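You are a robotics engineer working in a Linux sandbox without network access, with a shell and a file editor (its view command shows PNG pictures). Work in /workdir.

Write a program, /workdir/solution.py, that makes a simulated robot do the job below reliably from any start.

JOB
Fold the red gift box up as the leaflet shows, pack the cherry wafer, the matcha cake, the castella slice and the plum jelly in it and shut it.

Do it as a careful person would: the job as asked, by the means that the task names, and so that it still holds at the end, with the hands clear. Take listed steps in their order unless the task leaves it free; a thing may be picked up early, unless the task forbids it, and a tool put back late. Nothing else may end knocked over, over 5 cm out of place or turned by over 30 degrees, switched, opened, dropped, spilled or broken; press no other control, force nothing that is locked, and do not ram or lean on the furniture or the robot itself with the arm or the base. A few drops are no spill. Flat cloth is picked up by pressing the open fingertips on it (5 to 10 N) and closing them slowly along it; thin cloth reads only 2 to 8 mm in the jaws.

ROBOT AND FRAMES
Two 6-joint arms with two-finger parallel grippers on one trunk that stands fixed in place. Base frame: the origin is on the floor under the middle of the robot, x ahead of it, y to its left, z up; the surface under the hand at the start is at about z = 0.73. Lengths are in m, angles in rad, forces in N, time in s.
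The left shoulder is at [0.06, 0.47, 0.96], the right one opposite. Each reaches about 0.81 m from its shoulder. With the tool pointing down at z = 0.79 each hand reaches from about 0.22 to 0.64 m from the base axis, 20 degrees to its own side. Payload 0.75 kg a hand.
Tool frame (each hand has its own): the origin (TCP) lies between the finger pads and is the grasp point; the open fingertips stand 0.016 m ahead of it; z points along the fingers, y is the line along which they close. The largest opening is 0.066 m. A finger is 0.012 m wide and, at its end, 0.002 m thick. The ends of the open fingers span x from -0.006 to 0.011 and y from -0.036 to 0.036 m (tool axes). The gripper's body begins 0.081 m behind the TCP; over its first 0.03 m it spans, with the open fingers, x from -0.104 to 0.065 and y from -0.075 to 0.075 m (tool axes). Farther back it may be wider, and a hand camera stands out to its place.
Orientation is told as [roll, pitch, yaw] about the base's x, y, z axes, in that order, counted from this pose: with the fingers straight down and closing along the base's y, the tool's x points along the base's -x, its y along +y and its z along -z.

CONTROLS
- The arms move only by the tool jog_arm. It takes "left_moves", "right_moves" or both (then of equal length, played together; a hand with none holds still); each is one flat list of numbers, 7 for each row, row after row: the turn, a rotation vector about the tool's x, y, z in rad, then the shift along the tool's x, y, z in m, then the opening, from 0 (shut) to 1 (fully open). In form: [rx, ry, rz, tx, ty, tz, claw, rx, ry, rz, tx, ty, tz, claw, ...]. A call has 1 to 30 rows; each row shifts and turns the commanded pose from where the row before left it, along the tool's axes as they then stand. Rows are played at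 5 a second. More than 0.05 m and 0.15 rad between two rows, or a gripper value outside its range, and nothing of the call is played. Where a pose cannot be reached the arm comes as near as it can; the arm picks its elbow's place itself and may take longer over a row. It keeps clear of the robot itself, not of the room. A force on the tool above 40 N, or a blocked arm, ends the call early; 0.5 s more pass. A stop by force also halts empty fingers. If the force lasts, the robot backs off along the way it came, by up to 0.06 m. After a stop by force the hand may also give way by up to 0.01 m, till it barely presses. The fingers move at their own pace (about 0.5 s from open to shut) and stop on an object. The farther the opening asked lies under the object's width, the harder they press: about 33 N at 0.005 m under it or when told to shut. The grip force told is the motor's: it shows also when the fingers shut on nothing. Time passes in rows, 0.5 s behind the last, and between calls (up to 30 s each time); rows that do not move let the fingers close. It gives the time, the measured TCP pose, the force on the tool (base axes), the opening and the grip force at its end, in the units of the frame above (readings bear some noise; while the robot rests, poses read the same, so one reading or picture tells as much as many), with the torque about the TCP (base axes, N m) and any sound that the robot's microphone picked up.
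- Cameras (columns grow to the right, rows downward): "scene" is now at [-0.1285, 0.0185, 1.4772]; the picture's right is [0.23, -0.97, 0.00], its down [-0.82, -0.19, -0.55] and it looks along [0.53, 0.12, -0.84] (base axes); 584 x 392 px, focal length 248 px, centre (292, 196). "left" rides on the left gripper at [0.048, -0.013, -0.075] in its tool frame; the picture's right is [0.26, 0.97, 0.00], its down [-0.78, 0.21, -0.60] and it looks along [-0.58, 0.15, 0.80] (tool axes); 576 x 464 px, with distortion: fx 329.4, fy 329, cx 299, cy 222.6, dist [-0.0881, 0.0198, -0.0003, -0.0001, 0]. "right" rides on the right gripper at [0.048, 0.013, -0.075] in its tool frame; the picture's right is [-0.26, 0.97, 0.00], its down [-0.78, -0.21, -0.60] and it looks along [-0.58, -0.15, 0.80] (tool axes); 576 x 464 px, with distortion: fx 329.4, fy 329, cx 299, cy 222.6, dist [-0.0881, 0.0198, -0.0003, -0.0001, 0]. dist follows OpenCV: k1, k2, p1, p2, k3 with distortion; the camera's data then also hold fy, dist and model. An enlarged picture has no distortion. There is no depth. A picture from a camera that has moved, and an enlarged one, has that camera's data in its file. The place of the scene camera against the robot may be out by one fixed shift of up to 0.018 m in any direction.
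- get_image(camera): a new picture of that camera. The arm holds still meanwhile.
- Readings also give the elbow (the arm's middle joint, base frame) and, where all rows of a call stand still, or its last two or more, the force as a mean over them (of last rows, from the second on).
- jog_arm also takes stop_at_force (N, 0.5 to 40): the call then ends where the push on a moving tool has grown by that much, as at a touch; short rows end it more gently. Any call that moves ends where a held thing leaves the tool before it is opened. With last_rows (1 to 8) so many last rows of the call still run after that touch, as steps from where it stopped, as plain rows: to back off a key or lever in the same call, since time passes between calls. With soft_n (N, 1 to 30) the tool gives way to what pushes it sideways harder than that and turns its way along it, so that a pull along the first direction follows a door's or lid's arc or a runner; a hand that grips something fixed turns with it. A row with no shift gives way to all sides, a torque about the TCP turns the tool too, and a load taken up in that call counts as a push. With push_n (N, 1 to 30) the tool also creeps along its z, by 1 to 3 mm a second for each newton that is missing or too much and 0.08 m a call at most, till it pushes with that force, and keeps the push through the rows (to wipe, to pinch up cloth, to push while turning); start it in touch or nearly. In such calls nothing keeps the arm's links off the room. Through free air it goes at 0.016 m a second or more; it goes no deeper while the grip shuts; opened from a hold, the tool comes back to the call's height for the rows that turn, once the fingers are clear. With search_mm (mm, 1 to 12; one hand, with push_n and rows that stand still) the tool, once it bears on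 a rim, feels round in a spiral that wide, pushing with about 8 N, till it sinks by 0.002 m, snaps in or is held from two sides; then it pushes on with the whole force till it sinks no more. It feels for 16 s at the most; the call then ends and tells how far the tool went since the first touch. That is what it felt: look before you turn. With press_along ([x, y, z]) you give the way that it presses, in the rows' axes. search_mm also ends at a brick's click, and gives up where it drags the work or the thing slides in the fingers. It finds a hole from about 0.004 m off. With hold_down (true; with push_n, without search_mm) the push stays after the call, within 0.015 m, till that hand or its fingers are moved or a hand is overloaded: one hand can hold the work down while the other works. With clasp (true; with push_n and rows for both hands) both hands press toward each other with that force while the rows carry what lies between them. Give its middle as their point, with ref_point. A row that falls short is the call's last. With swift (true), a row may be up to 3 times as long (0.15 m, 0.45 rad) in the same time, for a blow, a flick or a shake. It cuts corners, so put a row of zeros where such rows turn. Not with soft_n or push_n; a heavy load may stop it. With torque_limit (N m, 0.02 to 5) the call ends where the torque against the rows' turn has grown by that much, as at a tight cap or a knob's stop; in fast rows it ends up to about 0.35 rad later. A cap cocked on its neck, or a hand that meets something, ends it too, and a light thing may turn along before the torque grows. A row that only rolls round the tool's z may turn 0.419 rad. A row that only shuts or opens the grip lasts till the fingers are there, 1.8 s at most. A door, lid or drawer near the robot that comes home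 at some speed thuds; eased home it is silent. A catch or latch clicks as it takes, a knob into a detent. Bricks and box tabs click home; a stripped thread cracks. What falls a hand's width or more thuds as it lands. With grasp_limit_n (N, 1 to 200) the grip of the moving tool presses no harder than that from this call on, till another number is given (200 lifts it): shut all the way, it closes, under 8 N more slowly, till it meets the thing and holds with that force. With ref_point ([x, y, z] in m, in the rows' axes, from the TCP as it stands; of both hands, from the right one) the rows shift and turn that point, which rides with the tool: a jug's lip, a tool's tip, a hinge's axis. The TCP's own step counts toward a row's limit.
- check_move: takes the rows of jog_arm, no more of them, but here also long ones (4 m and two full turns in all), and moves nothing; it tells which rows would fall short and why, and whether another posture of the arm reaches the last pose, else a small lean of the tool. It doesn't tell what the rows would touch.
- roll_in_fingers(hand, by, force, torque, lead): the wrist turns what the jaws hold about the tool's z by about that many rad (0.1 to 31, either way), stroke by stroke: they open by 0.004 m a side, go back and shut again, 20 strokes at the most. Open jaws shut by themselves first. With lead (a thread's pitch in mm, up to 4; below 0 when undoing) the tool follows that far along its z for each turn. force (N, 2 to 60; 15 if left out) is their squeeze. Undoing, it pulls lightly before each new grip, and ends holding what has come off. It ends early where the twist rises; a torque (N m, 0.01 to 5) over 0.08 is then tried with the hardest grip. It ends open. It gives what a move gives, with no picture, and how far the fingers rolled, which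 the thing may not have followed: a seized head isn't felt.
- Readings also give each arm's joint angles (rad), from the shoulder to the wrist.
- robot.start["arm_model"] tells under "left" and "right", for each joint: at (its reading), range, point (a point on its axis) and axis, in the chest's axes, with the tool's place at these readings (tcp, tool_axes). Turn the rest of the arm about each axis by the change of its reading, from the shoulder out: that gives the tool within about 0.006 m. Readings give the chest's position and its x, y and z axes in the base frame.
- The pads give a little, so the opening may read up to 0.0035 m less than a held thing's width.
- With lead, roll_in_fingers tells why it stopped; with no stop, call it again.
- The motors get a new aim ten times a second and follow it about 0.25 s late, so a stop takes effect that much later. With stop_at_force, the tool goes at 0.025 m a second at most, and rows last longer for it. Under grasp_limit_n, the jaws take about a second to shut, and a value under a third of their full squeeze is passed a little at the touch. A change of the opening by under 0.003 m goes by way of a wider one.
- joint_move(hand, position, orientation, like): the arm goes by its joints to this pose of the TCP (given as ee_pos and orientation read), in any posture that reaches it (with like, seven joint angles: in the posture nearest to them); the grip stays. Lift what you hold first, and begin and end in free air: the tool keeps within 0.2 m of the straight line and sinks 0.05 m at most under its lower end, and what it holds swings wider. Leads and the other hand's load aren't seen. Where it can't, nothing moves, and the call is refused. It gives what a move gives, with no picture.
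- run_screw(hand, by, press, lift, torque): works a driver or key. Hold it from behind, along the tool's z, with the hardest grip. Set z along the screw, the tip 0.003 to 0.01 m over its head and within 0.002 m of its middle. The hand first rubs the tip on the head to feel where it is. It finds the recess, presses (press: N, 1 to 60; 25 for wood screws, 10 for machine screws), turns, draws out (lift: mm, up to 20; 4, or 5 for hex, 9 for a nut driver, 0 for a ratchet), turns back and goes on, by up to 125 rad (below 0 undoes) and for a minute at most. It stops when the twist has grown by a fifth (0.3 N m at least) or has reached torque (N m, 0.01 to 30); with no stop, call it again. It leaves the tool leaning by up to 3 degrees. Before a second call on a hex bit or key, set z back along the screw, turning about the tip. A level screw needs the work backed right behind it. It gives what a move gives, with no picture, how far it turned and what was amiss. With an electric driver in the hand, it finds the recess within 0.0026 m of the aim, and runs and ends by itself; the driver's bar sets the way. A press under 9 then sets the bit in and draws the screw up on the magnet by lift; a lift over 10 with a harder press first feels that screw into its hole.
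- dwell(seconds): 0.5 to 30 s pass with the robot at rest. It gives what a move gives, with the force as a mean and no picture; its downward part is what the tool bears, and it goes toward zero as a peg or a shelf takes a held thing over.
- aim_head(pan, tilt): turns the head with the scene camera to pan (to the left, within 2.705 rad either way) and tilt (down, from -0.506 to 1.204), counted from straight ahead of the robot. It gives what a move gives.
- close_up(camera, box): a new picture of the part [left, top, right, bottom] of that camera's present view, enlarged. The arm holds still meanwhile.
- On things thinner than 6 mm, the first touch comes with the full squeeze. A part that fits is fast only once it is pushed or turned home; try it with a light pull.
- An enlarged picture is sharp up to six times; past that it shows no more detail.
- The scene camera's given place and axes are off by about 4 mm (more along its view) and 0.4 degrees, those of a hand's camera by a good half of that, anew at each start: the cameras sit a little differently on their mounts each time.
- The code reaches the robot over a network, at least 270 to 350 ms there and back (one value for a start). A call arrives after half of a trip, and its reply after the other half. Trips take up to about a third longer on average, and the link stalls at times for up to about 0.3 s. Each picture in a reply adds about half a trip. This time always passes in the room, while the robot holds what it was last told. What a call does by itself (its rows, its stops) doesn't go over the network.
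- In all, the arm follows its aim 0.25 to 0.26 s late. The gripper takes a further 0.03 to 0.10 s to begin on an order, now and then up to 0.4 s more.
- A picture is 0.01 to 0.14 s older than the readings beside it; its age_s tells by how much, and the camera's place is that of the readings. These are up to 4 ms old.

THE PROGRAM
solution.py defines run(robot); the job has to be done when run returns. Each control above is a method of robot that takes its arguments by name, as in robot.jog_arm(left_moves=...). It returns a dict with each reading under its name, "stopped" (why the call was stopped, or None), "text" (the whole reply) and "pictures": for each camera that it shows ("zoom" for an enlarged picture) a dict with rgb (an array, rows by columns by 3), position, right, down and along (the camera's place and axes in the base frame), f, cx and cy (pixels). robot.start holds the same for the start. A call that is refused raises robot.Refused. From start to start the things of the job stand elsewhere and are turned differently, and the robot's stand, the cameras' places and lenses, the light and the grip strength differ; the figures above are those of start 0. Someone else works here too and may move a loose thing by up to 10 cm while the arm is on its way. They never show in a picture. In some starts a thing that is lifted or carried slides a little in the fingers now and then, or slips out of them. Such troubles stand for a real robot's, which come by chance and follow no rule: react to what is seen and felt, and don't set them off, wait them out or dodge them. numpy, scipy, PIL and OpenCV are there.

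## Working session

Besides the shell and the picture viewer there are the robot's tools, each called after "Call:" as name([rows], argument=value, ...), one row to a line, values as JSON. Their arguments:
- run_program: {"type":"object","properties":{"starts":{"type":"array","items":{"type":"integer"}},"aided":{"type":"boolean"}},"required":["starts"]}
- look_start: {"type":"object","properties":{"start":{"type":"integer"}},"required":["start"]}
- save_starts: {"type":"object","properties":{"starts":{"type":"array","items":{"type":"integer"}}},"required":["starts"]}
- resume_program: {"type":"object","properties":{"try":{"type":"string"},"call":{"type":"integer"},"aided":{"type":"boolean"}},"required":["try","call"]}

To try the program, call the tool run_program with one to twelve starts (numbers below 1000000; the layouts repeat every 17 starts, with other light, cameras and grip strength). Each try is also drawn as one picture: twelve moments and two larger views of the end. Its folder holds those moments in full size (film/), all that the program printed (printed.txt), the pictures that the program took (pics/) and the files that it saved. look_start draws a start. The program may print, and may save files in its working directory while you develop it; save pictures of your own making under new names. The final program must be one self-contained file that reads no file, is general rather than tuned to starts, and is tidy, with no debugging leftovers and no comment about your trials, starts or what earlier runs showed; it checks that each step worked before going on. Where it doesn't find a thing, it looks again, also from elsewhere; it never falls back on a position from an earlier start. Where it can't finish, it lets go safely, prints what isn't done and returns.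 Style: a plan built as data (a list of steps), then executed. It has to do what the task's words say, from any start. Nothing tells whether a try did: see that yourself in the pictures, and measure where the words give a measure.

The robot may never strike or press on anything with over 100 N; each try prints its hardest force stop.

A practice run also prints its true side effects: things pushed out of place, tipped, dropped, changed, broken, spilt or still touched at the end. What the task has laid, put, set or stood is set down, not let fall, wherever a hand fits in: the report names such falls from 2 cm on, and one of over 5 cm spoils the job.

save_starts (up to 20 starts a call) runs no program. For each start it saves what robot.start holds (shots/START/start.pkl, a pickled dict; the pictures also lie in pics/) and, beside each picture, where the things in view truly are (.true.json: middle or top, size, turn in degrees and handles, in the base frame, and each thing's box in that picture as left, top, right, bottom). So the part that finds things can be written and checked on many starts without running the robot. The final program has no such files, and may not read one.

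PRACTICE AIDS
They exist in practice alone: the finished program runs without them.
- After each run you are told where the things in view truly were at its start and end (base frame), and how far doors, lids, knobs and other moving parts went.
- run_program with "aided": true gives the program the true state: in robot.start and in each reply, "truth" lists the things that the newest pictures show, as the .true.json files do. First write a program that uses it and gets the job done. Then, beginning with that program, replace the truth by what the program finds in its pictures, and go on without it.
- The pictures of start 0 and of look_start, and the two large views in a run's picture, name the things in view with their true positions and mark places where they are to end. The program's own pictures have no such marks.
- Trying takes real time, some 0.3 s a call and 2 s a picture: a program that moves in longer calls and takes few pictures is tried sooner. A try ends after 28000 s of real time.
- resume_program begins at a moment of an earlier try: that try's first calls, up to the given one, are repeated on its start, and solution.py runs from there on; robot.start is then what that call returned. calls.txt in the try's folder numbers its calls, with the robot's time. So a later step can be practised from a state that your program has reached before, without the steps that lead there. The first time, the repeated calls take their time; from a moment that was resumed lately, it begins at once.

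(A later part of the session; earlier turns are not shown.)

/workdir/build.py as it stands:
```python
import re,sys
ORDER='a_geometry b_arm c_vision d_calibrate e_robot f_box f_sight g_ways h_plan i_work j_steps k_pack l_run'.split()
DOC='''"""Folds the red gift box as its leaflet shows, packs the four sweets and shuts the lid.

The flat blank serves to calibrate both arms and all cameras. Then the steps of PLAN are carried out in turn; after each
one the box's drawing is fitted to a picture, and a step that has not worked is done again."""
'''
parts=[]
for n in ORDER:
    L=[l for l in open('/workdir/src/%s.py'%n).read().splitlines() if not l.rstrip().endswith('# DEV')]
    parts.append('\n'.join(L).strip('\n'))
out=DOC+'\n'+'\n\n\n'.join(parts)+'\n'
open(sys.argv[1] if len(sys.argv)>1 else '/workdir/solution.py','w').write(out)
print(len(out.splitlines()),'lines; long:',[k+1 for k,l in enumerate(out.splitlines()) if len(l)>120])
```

```bash
cd /workdir; python3 build.py; for d in $(ls -d runs/* | tail -2); do echo "## $d"; grep -E "^==|nudged|grip|Could|END" $d/log.txt | sed 's/box .*tilt 0; matcha/matcha/' | cut -c1-170; done
```

```text
2483 lines; long: []
## runs/092_start1006
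END cpu 5 68 #40  box [0.495, -0.038, 0.731] 12 tilt 0   
== pack the matcha cake 68 #42  matcha [0.445, -0.398, 0.743] 171 tilt 0; plum j [0.437, -0.497, 0.743] -180 tilt 0   
grip 96 #55  r lag [-0.8  0.2 -2. ] w39.5 matcha [0.446, -0.398, 0.744] 171 tilt 0; plum j [0.437, -0.497, 0.743] -180 tilt 0   
Could not yet pack the matcha cake: HEMMED on purpose.
== pack the matcha cake 124 #71  matcha [0.447, -0.468, 0.743] -96 tilt 0; plum j [0.435, -0.51, 0.743] 174 tilt 0   
nudged 169 #96  r lag [ -1.6 -11.1   6.1] w11.9 matcha [0.452, -0.463, 0.743] -97 tilt 0; plum j [0.437, -0.511, 0.743] 173 tilt 0   
Could not yet pack the matcha cake: the jaws could not take the matcha cake.
== pack the matcha cake 175 #102  matcha [0.454, -0.458, 0.743] -95 tilt 0; plum j [0.437, -0.511, 0.743] 173 tilt 0   
grip 212 #122  r lag [ 3.3  3.  -0.1] w40.0 matcha [0.454, -0.454, 0.743] -96 tilt 0; plum j [0.438, -0.512, 0.743] 172 tilt 0   
END cpu 13 226 #130  matcha [0.469, -0.071, 0.742] -166 tilt 0; plum j [0.438, -0.512, 0.743] 172 tilt 0   
## runs/092_start1026
END cpu 5 70 #40  box [0.454, -0.016, 0.731] 5 tilt 0   
== pack the matcha cake 70 #42  matcha [0.369, -0.412, 0.743] 13 tilt 0; plum j [0.341, -0.316, 0.743] 22 tilt 0   
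grip 97 #55  r lag [-2.4 -0.1 -1.5] w39.3 matcha [0.366, -0.413, 0.744] 11 tilt 0; plum j [0.341, -0.316, 0.743] 22 tilt 0   
Could not yet pack the matcha cake: HEMMED on purpose.
== pack the matcha cake 126 #71  matcha [0.362, -0.345, 0.743] 123 tilt 0; plum j [0.335, -0.309, 0.743] 27 tilt 0   
nudged 180 #97  r lag [ 0.1 10.8  5.8] w12.1 matcha [0.372, -0.349, 0.743] 124 tilt 0; plum j [0.336, -0.307, 0.743] 27 tilt 0   
Could not yet pack the matcha cake: the jaws could not take the matcha cake.
== pack the matcha cake 188 #103  matcha [0.374, -0.353, 0.743] 125 tilt 0; plum j [0.336, -0.307, 0.743] 27 tilt 0   
grip 235 #124  r lag [-3.6 -0.  -0.6] w39.5 matcha [0.374, -0.351, 0.743] 124 tilt 0; plum j [0.336, -0.306, 0.743] 27 tilt 0   
END cpu 12 250 #132  matcha [0.418, -0.048, 0.742] -173 tilt 0; plum j [0.336, -0.306, 0.743] 27 tilt 0   
```

```bash
cd /workdir; cmp solution.py /tmp/sol_092.py && echo same; ls runs | sed 's/.*start//' | sort -nu | awk '$1>128' | tr '\n' ' '
```

```text
same
130 132 133 134 1001 1006 1013 1014 1025 1026 1028 1032 1033 1036 1037 
```

Call:
run_program(starts=[137,138,139,140,141,142,143,144,145,146,147,148], aided=false)

```text
start 137: the program ran to its end; ended at 1667 s after 667 calls; force stops 0; side effects: none; picture: runs/093_start137/film.png
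truly, at the start (base frame, m): red gift box middle [0.452, -0.024, 0.731], turned 13.0 degrees; cherry wafer middle [0.396, 0.444, 0.743], turned -32.0 degrees; red gift box inside top [0.452, -0.023, 0.733], turned 13.0 degrees; matcha cake middle [0.349, -0.32, 0.743], turned 177.0 degrees; castella slice middle [0.454, 0.525, 0.743], turned -37.0 degrees; plum jelly middle [0.351, -0.42, 0.743], turned -174.0 degrees; red gift box left front ear middle [0.363, -0.155, 0.731], turned to -0.0 degrees (shut 90.0, open 0.0); red gift box front wall middle [0.476, -0.128, 0.731], turned to -0.0 degrees (shut 90.0, open 0.0); red gift box wall top middle [0.482, -0.154, 0.731], turned to -0.0 degrees (shut 90.0, open 0.0); red gift box left side middle [0.34, -0.05, 0.731], turned to 0.0 degrees (shut 90.0, open 0.0); red gift box inner wall middle [0.488, -0.181, 0.731], turned to 0.0 degrees (shut 90.0, open 0.0); red gift box lid flap middle [0.386, 0.27, 0.731], turned to 0.0 degrees (shut 90.0, open 0.0); red gift box right front ear middle [0.589, -0.104, 0.731], turned to -0.0 degrees (shut 90.0, open 0.0); red gift box left back ear middle [0.317, 0.053, 0.731], turned to 0.0 degrees (shut 90.0, open 0.0); red gift box right lid wing middle [0.509, 0.203, 0.731], turned to 0.0 degrees (shut 90.0, open 0.0); red gift box lid middle [0.407, 0.177, 0.731], turned to 0.0 degrees (shut 90.0, open 0.0)
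truly, at the end (base frame, m): red gift box middle [0.398, 0.069, 0.731], turned -22.0 degrees; cherry wafer middle [0.377, 0.114, 0.742], turned -23.0 degrees; red gift box inside top [0.399, 0.07, 0.733], turned -22.0 degrees; matcha cake middle [0.351, 0.056, 0.742], turned 158.0 degrees; castella slice middle [0.445, 0.087, 0.742], turned -23.0 degrees; brown sweets tray middle [0.35, -0.375, 0.737], turned -179.0 degrees; black sweets tray middle [0.425, 0.484, 0.737], turned -35.0 degrees; red gift box back wall middle [0.43, 0.145, 0.756], turned to 87.5 degrees (shut 90.0, open 0.0); red gift box left lid wing middle [0.322, 0.105, 0.758], turned to 97.0 degrees (shut 90.0, open 0.0); red gift box left side middle [0.314, 0.104, 0.756], turned to 89.7 degrees (shut 90.0, open 0.0); red gift box lid middle [0.401, 0.075, 0.776], turned to 94.9 degrees (shut 90.0, open 0.0); red gift box right back ear middle [0.488, 0.116, 0.756], turned to 89.4 degrees (shut 90.0, open 0.0); folded orange t-shirt middle [0.47, -0.411, 0.559], turned -89.0 degrees
truly, parts that move: red gift box left front ear turns from 90 (shut) to 0 (open) degrees: -0 at the start, -53.4 to 145.6 on the way, 89.6 at the end; red gift box front wall turns from 90 (shut) to 0 (open) degrees: -0 at the start, -0.9 to 90.5 on the way, 89.4 at the end; red gift box wall top turns from 90 (shut) to 0 (open) degrees: -0 at the start, -0.2 to 98.3 on the way, 89.6 at the end; red gift box left side turns from 90 (shut) to 0 (open) degrees: 0 at the start, -0.2 to 153.2 on the way, 89.7 at the end; red gift box inner wall turns from 90 (shut) to 0 (open) degrees: 0 at the start, -0.1 to 101.8 on the way, 89.6 at the end; red gift box lid flap turns from 90 (shut) to 0 (open) degrees: 0 at the start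, 0 to 105.2 on the way, 84.8 at the end; red gift box right front ear turns from 90 (shut) to 0 (open) degrees: -0 at the start, -51.4 to 147.2 on the way, 89.6 at the end; red gift box left back ear turns from 90 (shut) to 0 (open) degrees: 0 at the start, -53.3 to 158.3 on the way, 89.4 at the end
Could not yet loosen the near side: the pictures don't show it done.
Could not yet roll the inner wall over: a move ended early (left hand out of reach, approached as far as the arm can).
Could not yet stand the near wing up: the left hand did not get under the near wing.
The box is folded, packed and shut.

start 138: the program ran to its end; ended at 1592 s after 648 calls; force stops 0; side effects: none; picture: runs/093_start138/film.png
truly, at the start (base frame, m): red gift box middle [0.453, 0.073, 0.731], turned 12.0 degrees; cherry wafer middle [0.369, 0.541, 0.743], turned -73.0 degrees; red gift box inside top [0.453, 0.075, 0.733], turned 12.0 degrees; matcha cake middle [0.522, -0.266, 0.743], turned 92.0 degrees; castella slice middle [0.465, 0.565, 0.743], turned -78.0 degrees; plum jelly middle [0.422, -0.277, 0.743], turned 101.0 degrees; red gift box left front ear middle [0.362, -0.055, 0.731], turned to -0.0 degrees (shut 90.0, open 0.0); red gift box left side middle [0.34, 0.05, 0.731], turned to 0.0 degrees (shut 90.0, open 0.0); red gift box front wall middle [0.475, -0.031, 0.731], turned to -0.0 degrees (shut 90.0, open 0.0); red gift box wall top middle [0.48, -0.057, 0.731], turned to -0.0 degrees (shut 90.0, open 0.0); red gift box left back ear middle [0.319, 0.153, 0.731], turned to 0.0 degrees (shut 90.0, open 0.0); red gift box inner wall middle [0.486, -0.084, 0.731], turned to 0.0 degrees (shut 90.0, open 0.0); red gift box lid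 middle [0.412, 0.275, 0.731], turned to 0.0 degrees (shut 90.0, open 0.0); red gift box left lid wing middle [0.308, 0.257, 0.731], turned to 0.0 degrees (shut 90.0, open 0.0); red gift box back wall middle [0.432, 0.177, 0.731], turned to -0.0 degrees (shut 90.0, open 0.0); red gift box lid flap middle [0.392, 0.369, 0.731], turned to 0.0 degrees (shut 90.0, open 0.0)
truly, at the end (base frame, m): red gift box middle [0.414, 0.037, 0.731], turned -11.0 degrees; cherry wafer middle [0.385, 0.079, 0.742], turned -101.0 degrees; matcha cake middle [0.373, 0.014, 0.742], turned -11.0 degrees; castella slice middle [0.457, 0.066, 0.742], turned -11.0 degrees; black sweets tray middle [0.417, 0.553, 0.737], turned -76.0 degrees; brown sweets tray middle [0.472, -0.272, 0.737], turned 96.0 degrees; red gift box back wall middle [0.429, 0.118, 0.756], turned to 87.6 degrees (shut 90.0, open 0.0); red gift box left lid wing middle [0.331, 0.058, 0.758], turned to 96.4 degrees (shut 90.0, open 0.0); red gift box left side middle [0.324, 0.054, 0.756], turned to 89.7 degrees (shut 90.0, open 0.0); red gift box right back ear middle [0.492, 0.101, 0.755], turned to 89.5 degrees (shut 90.0, open 0.0); red gift box wall top middle [0.399, -0.04, 0.779], turned to 93.5 degrees (shut 90.0, open 0.0)
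truly, parts that move: red gift box left front ear turns from 90 (shut) to 0 (open) degrees: -0 at the start, -67.5 to 145.4 on the way, 89.6 at the end; red gift box left side turns from 90 (shut) to 0 (open) degrees: 0 at the start, -0.1 to 157.4 on the way, 89.7 at the end; red gift box front wall turns from 90 (shut) to 0 (open) degrees: -0 at the start, -0.1 to 90.6 on the way, 89.4 at the end; red gift box wall top turns from 90 (shut) to 0 (open) degrees: -0 at the start, -0.2 to 98.3 on the way, 93.5 at the end; red gift box left back ear turns from 90 (shut) to 0 (open) degrees: 0 at the start, -66.5 to 157.6 on the way, 89.4 at the end; red gift box inner wall turns from 90 (shut) to 0 (open) degrees: 0 at the start, 0 to 102.4 on the way, 85.7 at the end; red gift box lid turns from 90 (shut) to 0 (open) degrees: 0 at the start, -1.7 to 94.9 on the way, 94.9 at the end; red gift box left lid wing turns from 90 (shut) to 0 (open) degrees: 0 at the start, 0 to 165.7 on the way, 96.4 at the end
Could not yet loosen the near side: a move ended early (right hand out of reach, approached as far as the arm can).
Could not yet loosen the near side: the pictures don't show it done.
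Could not yet pack the plum jelly: the plum jelly is not where it was.
The box is folded, packed and shut.

start 139: the program ran to its end; ended at 1562 s after 631 calls; force stops 0; side effects: none; picture: runs/093_start139/film.png
truly, at the start (base frame, m): red gift box middle [0.495, -0.038, 0.731], turned 12.0 degrees; cherry wafer middle [0.364, 0.458, 0.743], turned 179.0 degrees; red gift box inside top [0.495, -0.036, 0.733], turned 12.0 degrees; matcha cake middle [0.445, -0.398, 0.743], turned 171.0 degrees; castella slice middle [0.357, 0.359, 0.743], turned 174.0 degrees; plum jelly middle [0.437, -0.497, 0.743], turned -180.0 degrees; red gift box left front ear middle [0.404, -0.167, 0.731], turned to -0.0 degrees (shut 90.0, open 0.0); red gift box left side middle [0.382, -0.062, 0.731], turned to 0.0 degrees (shut 90.0, open 0.0); red gift box front wall middle [0.517, -0.141, 0.731], turned to -0.0 degrees (shut 90.0, open 0.0); red gift box wall top middle [0.522, -0.168, 0.731], turned to -0.0 degrees (shut 90.0, open 0.0); red gift box inner wall middle [0.528, -0.194, 0.731], turned to -0.0 degrees (shut 90.0, open 0.0); red gift box left back ear middle [0.36, 0.041, 0.731], turned to 0.0 degrees (shut 90.0, open 0.0); red gift box back wall middle [0.473, 0.066, 0.731], turned to -0.0 degrees (shut 90.0, open 0.0); red gift box right front ear middle [0.63, -0.119, 0.731], turned to -0.0 degrees (shut 90.0, open 0.0); red gift box left lid wing middle [0.348, 0.145, 0.731], turned to 0.0 degrees (shut 90.0, open 0.0); red gift box right side middle [0.608, -0.014, 0.731], turned to 0.0 degrees (shut 90.0, open 0.0)
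truly, at the end (base frame, m): red gift box middle [0.394, -0.008, 0.731], turned -15.0 degrees; cherry wafer middle [0.37, 0.035, 0.742], turned 164.0 degrees; matcha cake middle [0.355, -0.03, 0.742], turned 166.0 degrees; castella slice middle [0.438, 0.016, 0.742], turned 164.0 degrees; black sweets tray middle [0.36, 0.408, 0.737], turned 176.0 degrees; brown sweets tray middle [0.441, -0.448, 0.737], turned 175.0 degrees; red gift box wall top middle [0.373, -0.083, 0.779], turned to 94.1 degrees (shut 90.0, open 0.0); red gift box front wall middle [0.372, -0.087, 0.756], turned to 89.4 degrees (shut 90.0, open 0.0); red gift box inner wall middle [0.374, -0.08, 0.755], turned to 85.0 degrees (shut 90.0, open 0.0); red gift box lid flap middle [0.375, -0.075, 0.753], turned to 84.8 degrees (shut 90.0, open 0.0); red gift box back wall middle [0.416, 0.072, 0.756], turned to 87.6 degrees (shut 90.0, open 0.0)
truly, parts that move: red gift box left front ear turns from 90 (shut) to 0 (open) degrees: -0 at the start, -52.3 to 145.9 on the way, 89.6 at the end; red gift box left side turns from 90 (shut) to 0 (open) degrees: 0 at the start, -0.2 to 152.9 on the way, 89.7 at the end; red gift box front wall turns from 90 (shut) to 0 (open) degrees: -0 at the start, -1.2 to 90.5 on the way, 89.4 at the end; red gift box wall top turns from 90 (shut) to 0 (open) degrees: -0 at the start, -0.1 to 98.3 on the way, 94.1 at the end; red gift box inner wall turns from 90 (shut) to 0 (open) degrees: -0 at the start, -0 to 108.7 on the way, 85 at the end; red gift box left back ear turns from 90 (shut) to 0 (open) degrees: 0 at the start, -52.3 to 157.8 on the way, 89.4 at the end; red gift box back wall turns from 90 (shut) to 0 (open) degrees: -0 at the start, -4.9 to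 90.7 on the way, 87.6 at the end; red gift box right front ear turns from 90 (shut) to 0 (open) degrees: -0 at the start, -67.9 to 146.8 on the way, 89.6 at the end
Could not yet loosen the near side: the pictures don't show it done.
The box is folded, packed and shut.

start 140: the program ran to its end; ended at 1451 s after 592 calls; force stops 0; side effects: none; picture: runs/093_start140/film.png
truly, at the start (base frame, m): red gift box middle [0.496, 0.012, 0.731], turned -10.0 degrees; cherry wafer middle [0.578, 0.45, 0.743], turned 77.0 degrees; red gift box inside top [0.496, 0.014, 0.733], turned -10.0 degrees; matcha cake middle [0.46, -0.378, 0.743], turned 28.0 degrees; castella slice middle [0.481, 0.478, 0.743], turned 72.0 degrees; plum jelly middle [0.407, -0.293, 0.743], turned 37.0 degrees; red gift box left lid wing middle [0.428, 0.237, 0.731], turned to 0.0 degrees (shut 90.0, open 0.0); red gift box left back ear middle [0.4, 0.136, 0.731], turned to 0.0 degrees (shut 90.0, open 0.0); red gift box lid middle [0.531, 0.215, 0.731], turned to 0.0 degrees (shut 90.0, open 0.0); red gift box left front ear middle [0.363, -0.074, 0.731], turned to -0.0 degrees (shut 90.0, open 0.0); red gift box lid flap middle [0.548, 0.31, 0.731], turned to 0.0 degrees (shut 90.0, open 0.0); red gift box back wall middle [0.514, 0.116, 0.731], turned to -0.0 degrees (shut 90.0, open 0.0); red gift box left side middle [0.382, 0.032, 0.731], turned to 0.0 degrees (shut 90.0, open 0.0); red gift box front wall middle [0.477, -0.092, 0.731], turned to -0.0 degrees (shut 90.0, open 0.0); red gift box wall top middle [0.473, -0.119, 0.731], turned to -0.0 degrees (shut 90.0, open 0.0); red gift box inner wall middle [0.468, -0.146, 0.731], turned to 0.0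 degrees (shut 90.0, open 0.0)
truly, at the end (base frame, m): red gift box middle [0.385, 0.07, 0.731], turned 3.0 degrees; cherry wafer middle [0.345, 0.106, 0.742], turned 93.0 degrees; red gift box inside top [0.385, 0.072, 0.733], turned 3.0 degrees; matcha cake middle [0.35, 0.039, 0.742], turned 3.0 degrees; castella slice middle [0.419, 0.109, 0.742], turned 3.0 degrees; plum jelly middle [0.429, 0.038, 0.742], turned 3.0 degrees; brown sweets tray middle [0.434, -0.336, 0.737], turned 32.0 degrees; black sweets tray middle [0.529, 0.464, 0.737], turned 74.0 degrees; red gift box back wall middle [0.381, 0.153, 0.756], turned to 87.6 degrees (shut 90.0, open 0.0); red gift box right back ear middle [0.445, 0.152, 0.755], turned to 89.5 degrees (shut 90.0, open 0.0); red gift box lid middle [0.385, 0.077, 0.776], turned to 94.9 degrees (shut 90.0, open 0.0); red gift box left lid wing middle [0.3, 0.071, 0.758], turned to 97.1 degrees (shut 90.0, open 0.0); red gift box left side middle [0.293, 0.066, 0.756], turned to 89.7 degrees (shut 90.0, open 0.0)
truly, parts that move: red gift box left lid wing turns from 90 (shut) to 0 (open) degrees: 0 at the start, 0 to 163.7 on the way, 97.1 at the end; red gift box left back ear turns from 90 (shut) to 0 (open) degrees: 0 at the start, -69.7 to 158 on the way, 89.4 at the end; red gift box lid turns from 90 (shut) to 0 (open) degrees: 0 at the start, -1.6 to 94.9 on the way, 94.9 at the end; red gift box left front ear turns from 90 (shut) to 0 (open) degrees: -0 at the start, -69.8 to 146 on the way, 89.6 at the end; red gift box lid flap turns from 90 (shut) to 0 (open) degrees: 0 at the start, 0 to 114.3 on the way, 84.8 at the end; red gift box back wall turns from 90 (shut) to 0 (open) degrees: -0 at the start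, -2.8 to 90.7 on the way, 87.6 at the end; red gift box left side turns from 90 (shut) to 0 (open) degrees: 0 at the start, -0.3 to 158.2 on the way, 89.7 at the end; red gift box front wall turns from 90 (shut) to 0 (open) degrees: -0 at the start, -0.6 to 90.6 on the way, 89.4 at the end
Could not yet loosen the near side: the pictures don't show it done.
The box is folded, packed and shut.

start 141: the program ran to its end; ended at 1524 s after 612 calls; force stops 0; side effects: none; picture: runs/093_start141/film.png
truly, at the start (base frame, m): red gift box middle [0.482, 0.017, 0.731], turned 0.0 degrees; cherry wafer middle [0.461, 0.462, 0.743], turned -107.0 degrees; red gift box inside top [0.482, 0.018, 0.733], turned 0.0 degrees; matcha cake middle [0.464, -0.337, 0.743], turned 151.0 degrees; castella slice middle [0.555, 0.428, 0.743], turned -112.0 degrees; plum jelly middle [0.422, -0.428, 0.743], turned 160.0 degrees; red gift box left front ear middle [0.366, -0.091, 0.731], turned to -0.0 degrees (shut 90.0, open 0.0); red gift box wall top middle [0.482, -0.116, 0.731], turned to -0.0 degrees (shut 90.0, open 0.0); red gift box inner wall middle [0.482, -0.143, 0.731], turned to -0.0 degrees (shut 90.0, open 0.0); red gift box front wall middle [0.482, -0.089, 0.731], turned to -0.0 degrees (shut 90.0, open 0.0); red gift box left side middle [0.366, 0.017, 0.731], turned to 0.0 degrees (shut 90.0, open 0.0); red gift box right front ear middle [0.597, -0.091, 0.731], turned to -0.0 degrees (shut 90.0, open 0.0); red gift box left back ear middle [0.366, 0.122, 0.731], turned to 0.0 degrees (shut 90.0, open 0.0); red gift box right side middle [0.598, 0.017, 0.731], turned to 0.0 degrees (shut 90.0, open 0.0); red gift box left lid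 wing middle [0.376, 0.226, 0.731], turned to 0.0 degrees (shut 90.0, open 0.0); brown sweets tray middle [0.443, -0.382, 0.737], turned 155.0 degrees
truly, at the end (base frame, m): red gift box middle [0.346, 0.076, 0.731], turned -5.0 degrees; cherry wafer middle [0.312, 0.111, 0.742], turned -95.0 degrees; matcha cake middle [0.306, 0.051, 0.742], turned 175.0 degrees; castella slice middle [0.386, 0.11, 0.742], turned 175.0 degrees; plum jelly middle [0.376, 0.035, 0.742], turned 178.0 degrees; brown sweets tray middle [0.443, -0.382, 0.737], turned 155.0 degrees; black sweets tray middle [0.508, 0.445, 0.737], turned -110.0 degrees; red gift box back wall middle [0.354, 0.159, 0.756], turned to 87.5 degrees (shut 90.0, open 0.0); red gift box right back ear middle [0.418, 0.149, 0.756], turned to 89.4 degrees (shut 90.0, open 0.0); red gift box lid middle [0.347, 0.083, 0.776], turned to 94.9 degrees (shut 90.0, open 0.0); red gift box left lid wing middle [0.262, 0.088, 0.758], turned to 94.2 degrees (shut 90.0, open 0.0); red gift box left side middle [0.255, 0.084, 0.756], turned to 89.7 degrees (shut 90.0, open 0.0); red gift box right side middle [0.438, 0.069, 0.756], turned to 89.7 degrees (shut 90.0, open 0.0); folded orange t-shirt middle [0.47, -0.411, 0.559], turned -89.0 degrees
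truly, parts that move: red gift box left front ear turns from 90 (shut) to 0 (open) degrees: -0 at the start, -44.4 to 144.1 on the way, 89.6 at the end; red gift box wall top turns from 90 (shut) to 0 (open) degrees: -0 at the start, -0.2 to 98.1 on the way, 93.6 at the end; red gift box inner wall turns from 90 (shut) to 0 (open) degrees: -0 at the start, -0 to 102.9 on the way, 85.6 at the end; red gift box front wall turns from 90 (shut) to 0 (open) degrees: -0 at the start, -1.4 to 90.6 on the way, 89.4 at the end; red gift box left side turns from 90 (shut) to 0 (open) degrees: 0 at the start, -0.3 to 152.3 on the way, 89.7 at the end; red gift box right front ear turns from 90 (shut) to 0 (open) degrees: -0 at the start, -69.2 to 145.8 on the way, 89.6 at the end; red gift box left back ear turns from 90 (shut) to 0 (open) degrees: 0 at the start, -44.9 to 158.2 on the way, 89.4 at the end; red gift box right side turns from 90 (shut) to 0 (open) degrees: 0 at the start, -0.1 to 158 on the way, 89.7 at the end
Could not yet loosen the near side: the pictures don't show it done.
The box is folded, packed and shut.

start 142: the program ran to its end; ended at 1701 s after 666 calls; force stops 0; side effects: none; picture: runs/093_start142/film.png
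truly, at the start (base frame, m): red gift box middle [0.454, -0.016, 0.731], turned 5.0 degrees; cherry wafer middle [0.376, 0.439, 0.743], turned -66.0 degrees; red gift box inside top [0.454, -0.014, 0.733], turned 5.0 degrees; matcha cake middle [0.369, -0.412, 0.743], turned 13.0 degrees; castella slice middle [0.469, 0.476, 0.743], turned -71.0 degrees; plum jelly middle [0.341, -0.316, 0.743], turned 22.0 degrees; red gift box left lid wing middle [0.329, 0.183, 0.731], turned to 0.0 degrees (shut 90.0, open 0.0); red gift box lid middle [0.434, 0.19, 0.731], turned to 0.0 degrees (shut 90.0, open 0.0); red gift box left back ear middle [0.329, 0.078, 0.731], turned to 0.0 degrees (shut 90.0, open 0.0); red gift box back wall middle [0.444, 0.09, 0.731], turned to -0.0 degrees (shut 90.0, open 0.0); red gift box lid flap middle [0.425, 0.285, 0.731], turned to 0.0 degrees (shut 90.0, open 0.0); red gift box left side middle [0.339, -0.027, 0.731], turned to 0.0 degrees (shut 90.0, open 0.0); red gift box left front ear middle [0.349, -0.134, 0.731], turned to -0.0 degrees (shut 90.0, open 0.0); red gift box right lid wing middle [0.539, 0.203, 0.731], turned to 0.0 degrees (shut 90.0, open 0.0); red gift box right back ear middle [0.559, 0.1, 0.731], turned to 0.0 degrees (shut 90.0, open 0.0); red gift box front wall middle [0.464, -0.121, 0.731], turned to -0.0 degrees (shut 90.0, open 0.0)
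truly, at the end (base frame, m): red gift box middle [0.371, -0.024, 0.731], turned -14.0 degrees; cherry wafer middle [0.346, 0.018, 0.742], turned -103.0 degrees; matcha cake middle [0.328, -0.043, 0.742], turned -15.0 degrees; castella slice middle [0.416, -0.001, 0.742], turned -14.0 degrees; brown sweets tray middle [0.352, -0.367, 0.737], turned 18.0 degrees; black sweets tray middle [0.423, 0.458, 0.737], turned -69.0 degrees; red gift box wall top middle [0.352, -0.1, 0.78], turned to 89.8 degrees (shut 90.0, open 0.0); red gift box front wall middle [0.351, -0.104, 0.756], turned to 89.4 degrees (shut 90.0, open 0.0); red gift box inner wall middle [0.353, -0.097, 0.756], turned to 89.3 degrees (shut 90.0, open 0.0); red gift box lid flap middle [0.354, -0.092, 0.753], turned to 84.8 degrees (shut 90.0, open 0.0); red gift box left back ear middle [0.328, 0.068, 0.756], turned to 89.4 degrees (shut 90.0, open 0.0); red gift box back wall middle [0.392, 0.056, 0.756], turned to 87.6 degrees (shut 90.0, open 0.0); folded orange t-shirt middle [0.47, -0.411, 0.559], turned -89.0 degrees
truly, parts that move: red gift box left lid wing turns from 90 (shut) to 0 (open) degrees: 0 at the start, 0 to 164.4 on the way, 97.9 at the end; red gift box lid turns from 90 (shut) to 0 (open) degrees: 0 at the start, -1.8 to 94.9 on the way, 94.9 at the end; red gift box left back ear turns from 90 (shut) to 0 (open) degrees: 0 at the start, -66.8 to 158.2 on the way, 89.4 at the end; red gift box back wall turns from 90 (shut) to 0 (open) degrees: -0 at the start, -10 to 90.7 on the way, 87.6 at the end; red gift box lid flap turns from 90 (shut) to 0 (open) degrees: 0 at the start, 0 to 120.8 on the way, 84.8 at the end; red gift box left side turns from 90 (shut) to 0 (open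) degrees: 0 at the start, -0.2 to 157.6 on the way, 89.7 at the end; red gift box left front ear turns from 90 (shut) to 0 (open) degrees: -0 at the start, -68.4 to 145 on the way, 89.6 at the end; red gift box right lid wing turns from 90 (shut) to 0 (open) degrees: 0 at the start, 0 to 160.7 on the way, 95.7 at the end
Could not yet loosen the near side: the pictures don't show it done.
Could not yet stand the front wall up: the right hand did not get under the front wall.
Could not yet stand the front wall up: the pictures don't show it done.
Could not yet stand the front wall up: the right hand did not get under the front wall.
The box is folded, packed and shut.

start 143: the program ran to its end; ended at 1563 s after 620 calls; force stops 0; side effects: none; picture: runs/093_start143/film.png
truly, at the start (base frame, m): red gift box middle [0.454, 0.147, 0.731], turned -176.0 degrees; cherry wafer middle [0.346, 0.446, 0.743], turned -55.0 degrees; red gift box inside top [0.454, 0.145, 0.733], turned -176.0 degrees; matcha cake middle [0.466, -0.293, 0.743], turned 177.0 degrees; castella slice middle [0.431, 0.498, 0.743], turned -60.0 degrees; plum jelly middle [0.468, -0.393, 0.743], turned -174.0 degrees; red gift box right lid wing middle [0.363, -0.069, 0.731], turned to 0.0 degrees (shut 90.0, open 0.0); red gift box right back ear middle [0.346, 0.034, 0.731], turned to 0.0 degrees (shut 90.0, open 0.0); red gift box inner wall middle [0.443, 0.307, 0.731], turned to -0.0 degrees (shut 90.0, open 0.0); red gift box wall top middle [0.445, 0.28, 0.731], turned to -0.0 degrees (shut 90.0, open 0.0); red gift box front wall middle [0.447, 0.253, 0.731], turned to -0.0 degrees (shut 90.0, open 0.0); red gift box right front ear middle [0.331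, 0.246, 0.731], turned to -0.0 degrees (shut 90.0, open 0.0); red gift box lid middle [0.468, -0.059, 0.731], turned to 0.0 degrees (shut 90.0, open 0.0); red gift box left front ear middle [0.562, 0.262, 0.731], turned to -0.0 degrees (shut 90.0, open 0.0); red gift box right side middle [0.338, 0.139, 0.731], turned to 0.0 degrees (shut 90.0, open 0.0); red gift box back wall middle [0.461, 0.042, 0.731], turned to -0.0 degrees (shut 90.0, open 0.0)
truly, at the end (base frame, m): red gift box middle [0.381, 0.009, 0.731], turned -180.0 degrees; cherry wafer middle [0.345, 0.045, 0.742], turned -1.0 degrees; matcha cake middle [0.342, -0.024, 0.742], turned -176.0 degrees; castella slice middle [0.416, 0.039, 0.742], turned -1.0 degrees; plum jelly middle [0.412, -0.023, 0.742], turned -177.0 degrees; black sweets tray middle [0.389, 0.472, 0.737], turned -58.0 degrees; brown sweets tray middle [0.467, -0.343, 0.737], turned -179.0 degrees; red gift box wall top middle [0.381, 0.088, 0.779], turned to 90.7 degrees (shut 90.0, open 0.0); red gift box front wall middle [0.381, 0.091, 0.756], turned to 89.4 degrees (shut 90.0, open 0.0); red gift box inner wall middle [0.381, 0.084, 0.756], turned to 88.5 degrees (shut 90.0, open 0.0); red gift box lid flap middle [0.381, 0.079, 0.754], turned to 84.9 degrees (shut 90.0, open 0.0); red gift box back wall middle [0.382, -0.074, 0.756], turned to 87.5 degrees (shut 90.0, open 0.0); red gift box left back ear middle [0.446, -0.069, 0.755], turned to 89.4 degrees (shut 90.0, open 0.0)
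truly, parts that move: red gift box right lid wing turns from 90 (shut) to 0 (open) degrees: 0 at the start, 0 to 163.7 on the way, 96.3 at the end; red gift box right back ear turns from 90 (shut) to 0 (open) degrees: 0 at the start, -60.2 to 158.4 on the way, 89.4 at the end; red gift box inner wall turns from 90 (shut) to 0 (open) degrees: -0 at the start, -0 to 106 on the way, 88.5 at the end; red gift box wall top turns from 90 (shut) to 0 (open) degrees: -0 at the start, -0.5 to 97.7 on the way, 90.7 at the end; red gift box front wall turns from 90 (shut) to 0 (open) degrees: -0 at the start, -0.1 to 90.6 on the way, 89.4 at the end; red gift box right front ear turns from 90 (shut) to 0 (open) degrees: -0 at the start, -58.7 to 147.1 on the way, 89.6 at the end; red gift box lid turns from 90 (shut) to 0 (open) degrees: 0 at the start, -1 to 94.8 on the way, 94.8 at the end; red gift box left front ear turns from 90 (shut) to 0 (open) degrees: -0 at the start, -30 to 147.1 on the way, 89.6 at the end
Could not yet loosen the near side: the pictures don't show it done.
The box is folded, packed and shut.

start 144: the program ran to its end; ended at 1685 s after 689 calls; force stops 1, the hardest at 41 N; side effects: none; picture: runs/093_start144/film.png
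truly, at the start (base frame, m): red gift box middle [0.443, 0.129, 0.731], turned 177.0 degrees; cherry wafer middle [0.333, 0.535, 0.743], turned -61.0 degrees; red gift box inside top [0.443, 0.128, 0.733], turned 177.0 degrees; matcha cake middle [0.47, -0.29, 0.743], turned 77.0 degrees; castella slice middle [0.423, 0.578, 0.743], turned -66.0 degrees; plum jelly middle [0.371, -0.274, 0.743], turned 86.0 degrees; red gift box right lid wing middle [0.328, -0.075, 0.731], turned to 0.0 degrees (shut 90.0, open 0.0); red gift box lid middle [0.433, -0.077, 0.731], turned to 0.0 degrees (shut 90.0, open 0.0); red gift box right back ear middle [0.323, 0.029, 0.731], turned to 0.0 degrees (shut 90.0, open 0.0); red gift box back wall middle [0.438, 0.024, 0.731], turned to -0.0 degrees (shut 90.0, open 0.0); red gift box lid flap middle [0.429, -0.173, 0.731], turned to 0.0 degrees (shut 90.0, open 0.0); red gift box left lid wing middle [0.539, -0.085, 0.731], turned to 0.0 degrees (shut 90.0, open 0.0); red gift box right side middle [0.327, 0.135, 0.731], turned to 0.0 degrees (shut 90.0, open 0.0); red gift box left back ear middle [0.553, 0.019, 0.731], turned to 0.0 degrees (shut 90.0, open 0.0); red gift box right front ear middle [0.332, 0.242, 0.731], turned to -0.0 degrees (shut 90.0, open 0.0); red gift box inner wall middle [0.45, 0.289, 0.731], turned to -0.0 degrees (shut 90.0, open 0.0)
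truly, at the end (base frame, m): red gift box middle [0.371, 0.088, 0.731], turned -150.0 degrees; cherry wafer middle [0.319, 0.101, 0.742], turned 30.0 degrees; matcha cake middle [0.356, 0.043, 0.742], turned 30.0 degrees; castella slice middle [0.383, 0.13, 0.742], turned 29.0 degrees; black sweets tray middle [0.378, 0.557, 0.737], turned -64.0 degrees; brown sweets tray middle [0.42, -0.282, 0.737], turned 81.0 degrees; red gift box wall top middle [0.332, 0.156, 0.779], turned to 93.7 degrees (shut 90.0, open 0.0); red gift box front wall middle [0.33, 0.159, 0.756], turned to 89.4 degrees (shut 90.0, open 0.0); red gift box inner wall middle [0.334, 0.153, 0.755], turned to 85.4 degrees (shut 90.0, open 0.0); red gift box lid flap middle [0.336, 0.149, 0.753], turned to 84.7 degrees (shut 90.0, open 0.0); red gift box left side middle [0.45, 0.133, 0.756], turned to 90.0 degrees (shut 90.0, open 0.0); red gift box lid middle [0.374, 0.081, 0.776], turned to 94.9 degrees (shut 90.0, open 0.0); red gift box right lid wing middle [0.3, 0.042, 0.758], turned to 98.0 degrees (shut 90.0, open 0.0); folded orange t-shirt middle [0.47, -0.361, 0.559], turned -89.0 degrees; red gift box right side middle [0.291, 0.042, 0.756], turned to 89.7 degrees (shut 90.0, open 0.0)
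truly, parts that move: red gift box right lid wing turns from 90 (shut) to 0 (open) degrees: 0 at the start, 0 to 165 on the way, 98 at the end; red gift box lid turns from 90 (shut) to 0 (open) degrees: 0 at the start, -2.8 to 94.9 on the way, 94.9 at the end; red gift box right back ear turns from 90 (shut) to 0 (open) degrees: 0 at the start, -54.4 to 157.7 on the way, 89.4 at the end; red gift box back wall turns from 90 (shut) to 0 (open) degrees: -0 at the start, -0.6 to 90.6 on the way, 87.5 at the end; red gift box lid flap turns from 90 (shut) to 0 (open) degrees: 0 at the start, 0 to 110.5 on the way, 84.7 at the end; red gift box left lid wing turns from 90 (shut) to 0 (open) degrees: 0 at the start, 0 to 159.1 on the way, 94.7 at the end; red gift box right side turns from 90 (shut) to 0 (open) degrees: 0 at the start, -0.1 to 154.3 on the way, 89.7 at the end; red gift box left back ear turns from 90 (shut) to 0 (open) degrees: 0 at the start, -70.3 to 155.2 on the way, 89.4 at the end
Could not yet shut the lid: a move ended early (stopped in row 2 (left hand): the force on the tool passed its limit at 41 N (the readings are from after the stop); the commanded pose is now the measured one).
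The box is folded, packed and shut.

start 145: the program ran to its end; ended at 1456 s after 591 calls; force stops 0; side effects: none; picture: runs/093_start145/film.png
truly, at the start (base frame, m): red gift box middle [0.469, -0.018, 0.731], turned -158.0 degrees; cherry wafer middle [0.405, 0.279, 0.743], turned -22.0 degrees; red gift box inside top [0.47, -0.019, 0.733], turned -158.0 degrees; matcha cake middle [0.345, -0.562, 0.743], turned -15.0 degrees; castella slice middle [0.447, 0.37, 0.743], turned -27.0 degrees; plum jelly middle [0.364, -0.464, 0.743], turned -6.0 degrees; red gift box right front ear middle [0.322, 0.04, 0.731], turned to -0.0 degrees (shut 90.0, open 0.0); red gift box right lid wing middle [0.448, -0.251, 0.731], turned to 0.0 degrees (shut 90.0, open 0.0); red gift box right back ear middle [0.4, -0.158, 0.731], turned to 0.0 degrees (shut 90.0, open 0.0); red gift box inner wall middle [0.41, 0.131, 0.731], turned to -0.0 degrees (shut 90.0, open 0.0); red gift box wall top middle [0.42, 0.106, 0.731], turned to -0.0 degrees (shut 90.0, open 0.0); red gift box front wall middle [0.43, 0.081, 0.731], turned to -0.0 degrees (shut 90.0, open 0.0); red gift box right side middle [0.361, -0.06, 0.731], turned to 0.0 degrees (shut 90.0, open 0.0); red gift box lid middle [0.545, -0.21, 0.731], turned to 0.0 degrees (shut 90.0, open 0.0); red gift box back wall middle [0.508, -0.116, 0.731], turned to -0.0 degrees (shut 90.0, open 0.0); red gift box lid flap middle [0.58, -0.299, 0.731], turned to 0.0 degrees (shut 90.0, open 0.0)
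truly, at the end (base frame, m): red gift box middle [0.437, -0.012, 0.731], turned -169.0 degrees; cherry wafer middle [0.394, 0.018, 0.742], turned 12.0 degrees; matcha cake middle [0.408, -0.051, 0.742], turned 11.0 degrees; castella slice middle [0.466, 0.023, 0.742], turned 11.0 degrees; brown sweets tray middle [0.354, -0.513, 0.737], turned -11.0 degrees; black sweets tray middle [0.426, 0.324, 0.737], turned -25.0 degrees; red gift box back wall middle [0.453, -0.093, 0.756], turned to 87.6 degrees (shut 90.0, open 0.0); red gift box wall top middle [0.422, 0.065, 0.78], turned to 89.9 degrees (shut 90.0, open 0.0); red gift box front wall middle [0.421, 0.069, 0.756], turned to 89.4 degrees (shut 90.0, open 0.0); red gift box inner wall middle [0.422, 0.062, 0.756], turned to 89.3 degrees (shut 90.0, open 0.0)
truly, parts that move: red gift box right front ear turns from 90 (shut) to 0 (open) degrees: -0 at the start, -35 to 145.1 on the way, 89.6 at the end; red gift box right lid wing turns from 90 (shut) to 0 (open) degrees: 0 at the start, 0 to 165.1 on the way, 96.4 at the end; red gift box right back ear turns from 90 (shut) to 0 (open) degrees: 0 at the start, -35.6 to 158.3 on the way, 89.4 at the end; red gift box inner wall turns from 90 (shut) to 0 (open) degrees: -0 at the start, -0 to 109.4 on the way, 89.3 at the end; red gift box wall top turns from 90 (shut) to 0 (open) degrees: -0 at the start, -0.1 to 97.9 on the way, 89.9 at the end; red gift box front wall turns from 90 (shut) to 0 (open) degrees: -0 at the start, -1.1 to 90.5 on the way, 89.4 at the end; red gift box right side turns from 90 (shut) to 0 (open) degrees: 0 at the start, -0.1 to 150 on the way, 89.7 at the end; red gift box lid turns from 90 (shut) to 0 (open) degrees: 0 at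 the start, -1.6 to 94.9 on the way, 94.9 at the end
Could not yet loosen the near side: the pictures don't show it done.
The box is folded, packed and shut.

start 146: the program ran to its end; ended at 1524 s after 617 calls; force stops 0; side effects: none; picture: runs/093_start146/film.png
truly, at the start (base frame, m): red gift box middle [0.446, -0.025, 0.731], turned -3.0 degrees; cherry wafer middle [0.512, 0.417, 0.743], turned 68.0 degrees; red gift box inside top [0.446, -0.024, 0.733], turned -3.0 degrees; matcha cake middle [0.345, -0.326, 0.743], turned -107.0 degrees; castella slice middle [0.422, 0.459, 0.743], turned 63.0 degrees; plum jelly middle [0.443, -0.348, 0.743], turned -98.0 degrees; red gift box left lid wing middle [0.353, 0.19, 0.731], turned to 0.0 degrees (shut 90.0, open 0.0); red gift box lid middle [0.458, 0.181, 0.731], turned to 0.0 degrees (shut 90.0, open 0.0); red gift box left back ear middle [0.337, 0.087, 0.731], turned to 0.0 degrees (shut 90.0, open 0.0); red gift box lid flap middle [0.464, 0.276, 0.731], turned to 0.0 degrees (shut 90.0, open 0.0); red gift box back wall middle [0.452, 0.08, 0.731], turned to -0.0 degrees (shut 90.0, open 0.0); red gift box left front ear middle [0.324, -0.126, 0.731], turned to -0.0 degrees (shut 90.0, open 0.0); red gift box right lid wing middle [0.564, 0.177, 0.731], turned to 0.0 degrees (shut 90.0, open 0.0); red gift box wall top middle [0.438, -0.158, 0.731], turned to -0.0 degrees (shut 90.0, open 0.0); red gift box front wall middle [0.439, -0.131, 0.731], turned to -0.0 degrees (shut 90.0, open 0.0); red gift box left side middle [0.33, -0.018, 0.731], turned to 0.0 degrees (shut 90.0, open 0.0)
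truly, at the end (base frame, m): red gift box middle [0.336, -0.061, 0.731], turned -12.0 degrees; cherry wafer middle [0.309, -0.019, 0.742], turned 78.0 degrees; red gift box inside top [0.336, -0.059, 0.733], turned -12.0 degrees; matcha cake middle [0.292, -0.081, 0.742], turned 166.0 degrees; castella slice middle [0.379, -0.036, 0.742], turned 167.0 degrees; brown sweets tray middle [0.394, -0.337, 0.737], turned -103.0 degrees; black sweets tray middle [0.467, 0.438, 0.737], turned 65.0 degrees; red gift box wall top middle [0.319, -0.137, 0.779], turned to 93.2 degrees (shut 90.0, open 0.0); red gift box front wall middle [0.318, -0.141, 0.756], turned to 89.4 degrees (shut 90.0, open 0.0); red gift box inner wall middle [0.32, -0.134, 0.756], turned to 86.0 degrees (shut 90.0, open 0.0); red gift box lid flap middle [0.321, -0.129, 0.753], turned to 84.8 degrees (shut 90.0, open 0.0); red gift box lid middle [0.338, -0.054, 0.776], turned to 94.9 degrees (shut 90.0, open 0.0); red gift box right side middle [0.425, -0.08, 0.756], turned to 91.4 degrees (shut 90.0, open 0.0); red gift box right lid wing middle [0.42, -0.074, 0.758], turned to 97.1 degrees (shut 90.0, open 0.0); folded orange t-shirt middle [0.47, -0.411, 0.559], turned -89.0 degrees; red gift box left side middle [0.247, -0.041, 0.756], turned to 89.7 degrees (shut 90.0, open 0.0)
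truly, parts that move: red gift box left lid wing turns from 90 (shut) to 0 (open) degrees: 0 at the start, 0 to 164.7 on the way, 97.7 at the end; red gift box lid turns from 90 (shut) to 0 (open) degrees: 0 at the start, -1.7 to 94.9 on the way, 94.9 at the end; red gift box left back ear turns from 90 (shut) to 0 (open) degrees: 0 at the start, -56.7 to 157.4 on the way, 89.4 at the end; red gift box lid flap turns from 90 (shut) to 0 (open) degrees: 0 at the start, 0 to 104.7 on the way, 84.8 at the end; red gift box back wall turns from 90 (shut) to 0 (open) degrees: -0 at the start, -6.1 to 90.7 on the way, 87.6 at the end; red gift box left front ear turns from 90 (shut) to 0 (open) degrees: -0 at the start, -56.7 to 145.7 on the way, 89.6 at the end; red gift box right lid wing turns from 90 (shut) to 0 (open) degrees: 0 at the start, 0 to 162.9 on the way, 97.1 at the end; red gift box wall top turns from 90 (shut) to 0 (open) degrees: -0 at the start, -0.2 to 98.3 on the way, 93.2 at the end
Could not yet loosen the near side: the pictures don't show it done.
The box is folded, packed and shut.

start 147: the program ran to its end; ended at 1577 s after 635 calls; force stops 0; side effects: none; picture: runs/093_start147/film.png
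truly, at the start (base frame, m): red gift box middle [0.451, 0.027, 0.732], turned 175.0 degrees; cherry wafer middle [0.449, 0.45, 0.743], turned -114.0 degrees; red gift box inside top [0.451, 0.025, 0.733], turned 175.0 degrees; matcha cake middle [0.41, -0.464, 0.743], turned 18.0 degrees; castella slice middle [0.539, 0.405, 0.743], turned -119.0 degrees; plum jelly middle [0.372, -0.371, 0.743], turned 27.0 degrees; red gift box right lid wing middle [0.327, -0.172, 0.732], turned to 0.0 degrees (shut 90.0, open 0.0); red gift box lid middle [0.432, -0.179, 0.732], turned to -0.0 degrees (shut 90.0, open 0.0); red gift box lid flap middle [0.424, -0.274, 0.732], turned to 0.0 degrees (shut 90.0, open 0.0); red gift box back wall middle [0.441, -0.078, 0.732], turned to 0.0 degrees (shut 90.0, open 0.0); red gift box right back ear middle [0.326, -0.067, 0.731], turned to 0.0 degrees (shut 90.0, open 0.0); red gift box right front ear middle [0.345, 0.144, 0.732], turned to -0.0 degrees (shut 90.0, open 0.0); red gift box left lid wing middle [0.537, -0.191, 0.732], turned to 0.0 degrees (shut 90.0, open 0.0); red gift box inner wall middle [0.465, 0.186, 0.731], turned to 0.0 degrees (shut 90.0, open 0.0); red gift box wall top middle [0.463, 0.16, 0.731], turned to 0.0 degrees (shut 90.0, open 0.0); red gift box front wall middle [0.46, 0.132, 0.732], turned to -0.0 degrees (shut 90.0, open 0.0)
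truly, at the end (base frame, m): red gift box middle [0.394, 0.006, 0.731], turned -164.0 degrees; cherry wafer middle [0.347, 0.029, 0.742], turned -74.0 degrees; red gift box inside top [0.394, 0.005, 0.733], turned -164.0 degrees; matcha cake middle [0.371, -0.034, 0.742], turned 17.0 degrees; castella slice middle [0.417, 0.045, 0.742], turned -165.0 degrees; plum jelly middle [0.439, -0.013, 0.742], turned 19.0 degrees; brown sweets tray middle [0.391, -0.418, 0.737], turned 22.0 degrees; black sweets tray middle [0.494, 0.428, 0.737], turned -117.0 degrees; red gift box wall top middle [0.372, 0.082, 0.78], turned to 90.5 degrees (shut 90.0, open 0.0); red gift box front wall middle [0.371, 0.085, 0.756], turned to 89.4 degrees (shut 90.0, open 0.0); red gift box inner wall middle [0.373, 0.078, 0.756], turned to 88.6 degrees (shut 90.0, open 0.0); red gift box lid flap middle [0.374, 0.074, 0.753], turned to 84.7 degrees (shut 90.0, open 0.0); red gift box back wall middle [0.417, -0.073, 0.756], turned to 87.5 degrees (shut 90.0, open 0.0)
truly, parts that move: red gift box right lid wing turns from 90 (shut) to 0 (open) degrees: 0 at the start, 0 to 164.4 on the way, 94.3 at the end; red gift box lid turns from 90 (shut) to 0 (open) degrees: -0 at the start, -1.8 to 94.9 on the way, 94.9 at the end; red gift box lid flap turns from 90 (shut) to 0 (open) degrees: 0 at the start, 0 to 100.5 on the way, 84.7 at the end; red gift box back wall turns from 90 (shut) to 0 (open) degrees: 0 at the start, -5.1 to 90.7 on the way, 87.5 at the end; red gift box right back ear turns from 90 (shut) to 0 (open) degrees: 0 at the start, -44.4 to 157.9 on the way, 89.5 at the end; red gift box right front ear turns from 90 (shut) to 0 (open) degrees: -0 at the start, -43.9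 to 144.5 on the way, 89.6 at the end; red gift box left lid wing turns from 90 (shut) to 0 (open) degrees: 0 at the start, 0 to 163.6 on the way, 96.5 at the end; red gift box inner wall turns from 90 (shut) to 0 (open) degrees: 0 at the start, 0 to 102.2 on the way, 88.6 at the end
Could not yet loosen the near side: the pictures don't show it done.
The box is folded, packed and shut.

start 148: the program ran to its end; ended at 1562 s after 628 calls; force stops 0; side effects: none; picture: runs/093_start148/film.png
truly, at the start (base frame, m): red gift box middle [0.454, -0.01, 0.731], turned 10.0 degrees; cherry wafer middle [0.411, 0.48, 0.743], turned -1.0 degrees; red gift box inside top [0.454, -0.008, 0.733], turned 10.0 degrees; matcha cake middle [0.373, -0.308, 0.743], turned -133.0 degrees; castella slice middle [0.418, 0.579, 0.743], turned -6.0 degrees; plum jelly middle [0.45, -0.372, 0.743], turned -124.0 degrees; red gift box left lid wing middle [0.312, 0.177, 0.731], turned to 0.0 degrees (shut 90.0, open 0.0); red gift box lid flap middle [0.399, 0.287, 0.731], turned to 0.0 degrees (shut 90.0, open 0.0); red gift box lid middle [0.417, 0.193, 0.731], turned to 0.0 degrees (shut 90.0, open 0.0); red gift box left front ear middle [0.36, -0.137, 0.731], turned to -0.0 degrees (shut 90.0, open 0.0); red gift box left side middle [0.34, -0.031, 0.731], turned to 0.0 degrees (shut 90.0, open 0.0); red gift box left back ear middle [0.321, 0.073, 0.731], turned to 0.0 degrees (shut 90.0, open 0.0); red gift box back wall middle [0.435, 0.094, 0.731], turned to -0.0 degrees (shut 90.0, open 0.0); red gift box right lid wing middle [0.52, 0.215, 0.731], turned to 0.0 degrees (shut 90.0, open 0.0); red gift box front wall middle [0.473, -0.114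, 0.731], turned to -0.0 degrees (shut 90.0, open 0.0); red gift box wall top middle [0.478, -0.141, 0.731], turned to -0.0 degrees (shut 90.0, open 0.0)
truly, at the end (base frame, m): red gift box middle [0.374, 0.076, 0.731], turned -24.0 degrees; cherry wafer middle [0.357, 0.129, 0.742], turned -18.0 degrees; red gift box inside top [0.375, 0.078, 0.733], turned -24.0 degrees; matcha cake middle [0.332, 0.065, 0.742], turned 157.0 degrees; castella slice middle [0.422, 0.093, 0.742], turned -24.0 degrees; brown sweets tray middle [0.412, -0.341, 0.737], turned -129.0 degrees; black sweets tray middle [0.415, 0.53, 0.737], turned -4.0 degrees; red gift box left back ear middle [0.347, 0.174, 0.756], turned to 89.4 degrees (shut 90.0, open 0.0); red gift box back wall middle [0.407, 0.152, 0.756], turned to 87.5 degrees (shut 90.0, open 0.0); red gift box left lid wing middle [0.298, 0.115, 0.758], turned to 96.5 degrees (shut 90.0, open 0.0); red gift box left side middle [0.29, 0.113, 0.756], turned to 89.7 degrees (shut 90.0, open 0.0); red gift box lid middle [0.377, 0.083, 0.776], turned to 94.9 degrees (shut 90.0, open 0.0); red gift box right back ear middle [0.465, 0.122, 0.755], turned to 89.5 degrees (shut 90.0, open 0.0)
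truly, parts that move: red gift box left lid wing turns from 90 (shut) to 0 (open) degrees: 0 at the start, 0 to 165.6 on the way, 96.5 at the end; red gift box lid flap turns from 90 (shut) to 0 (open) degrees: 0 at the start, 0 to 106.5 on the way, 84.7 at the end; red gift box lid turns from 90 (shut) to 0 (open) degrees: 0 at the start, -2.2 to 94.9 on the way, 94.9 at the end; red gift box left front ear turns from 90 (shut) to 0 (open) degrees: -0 at the start, -58 to 145 on the way, 89.6 at the end; red gift box left side turns from 90 (shut) to 0 (open) degrees: 0 at the start, -0.2 to 154.5 on the way, 89.7 at the end; red gift box left back ear turns from 90 (shut) to 0 (open) degrees: 0 at the start, -57.9 to 158.1 on the way, 89.4 at the end; red gift box back wall turns from 90 (shut) to 0 (open) degrees: -0 at the start, -1.7 to 90.7 on the way, 87.5 at the end; red gift box right lid wing turns from 90 (shut) to 0 (open) degrees: 0 at the start, 0 to 160.7 on the way, 95.7 at the end
Could not yet loosen the near side: the pictures don't show it done.
The box is folded, packed and shut.
```

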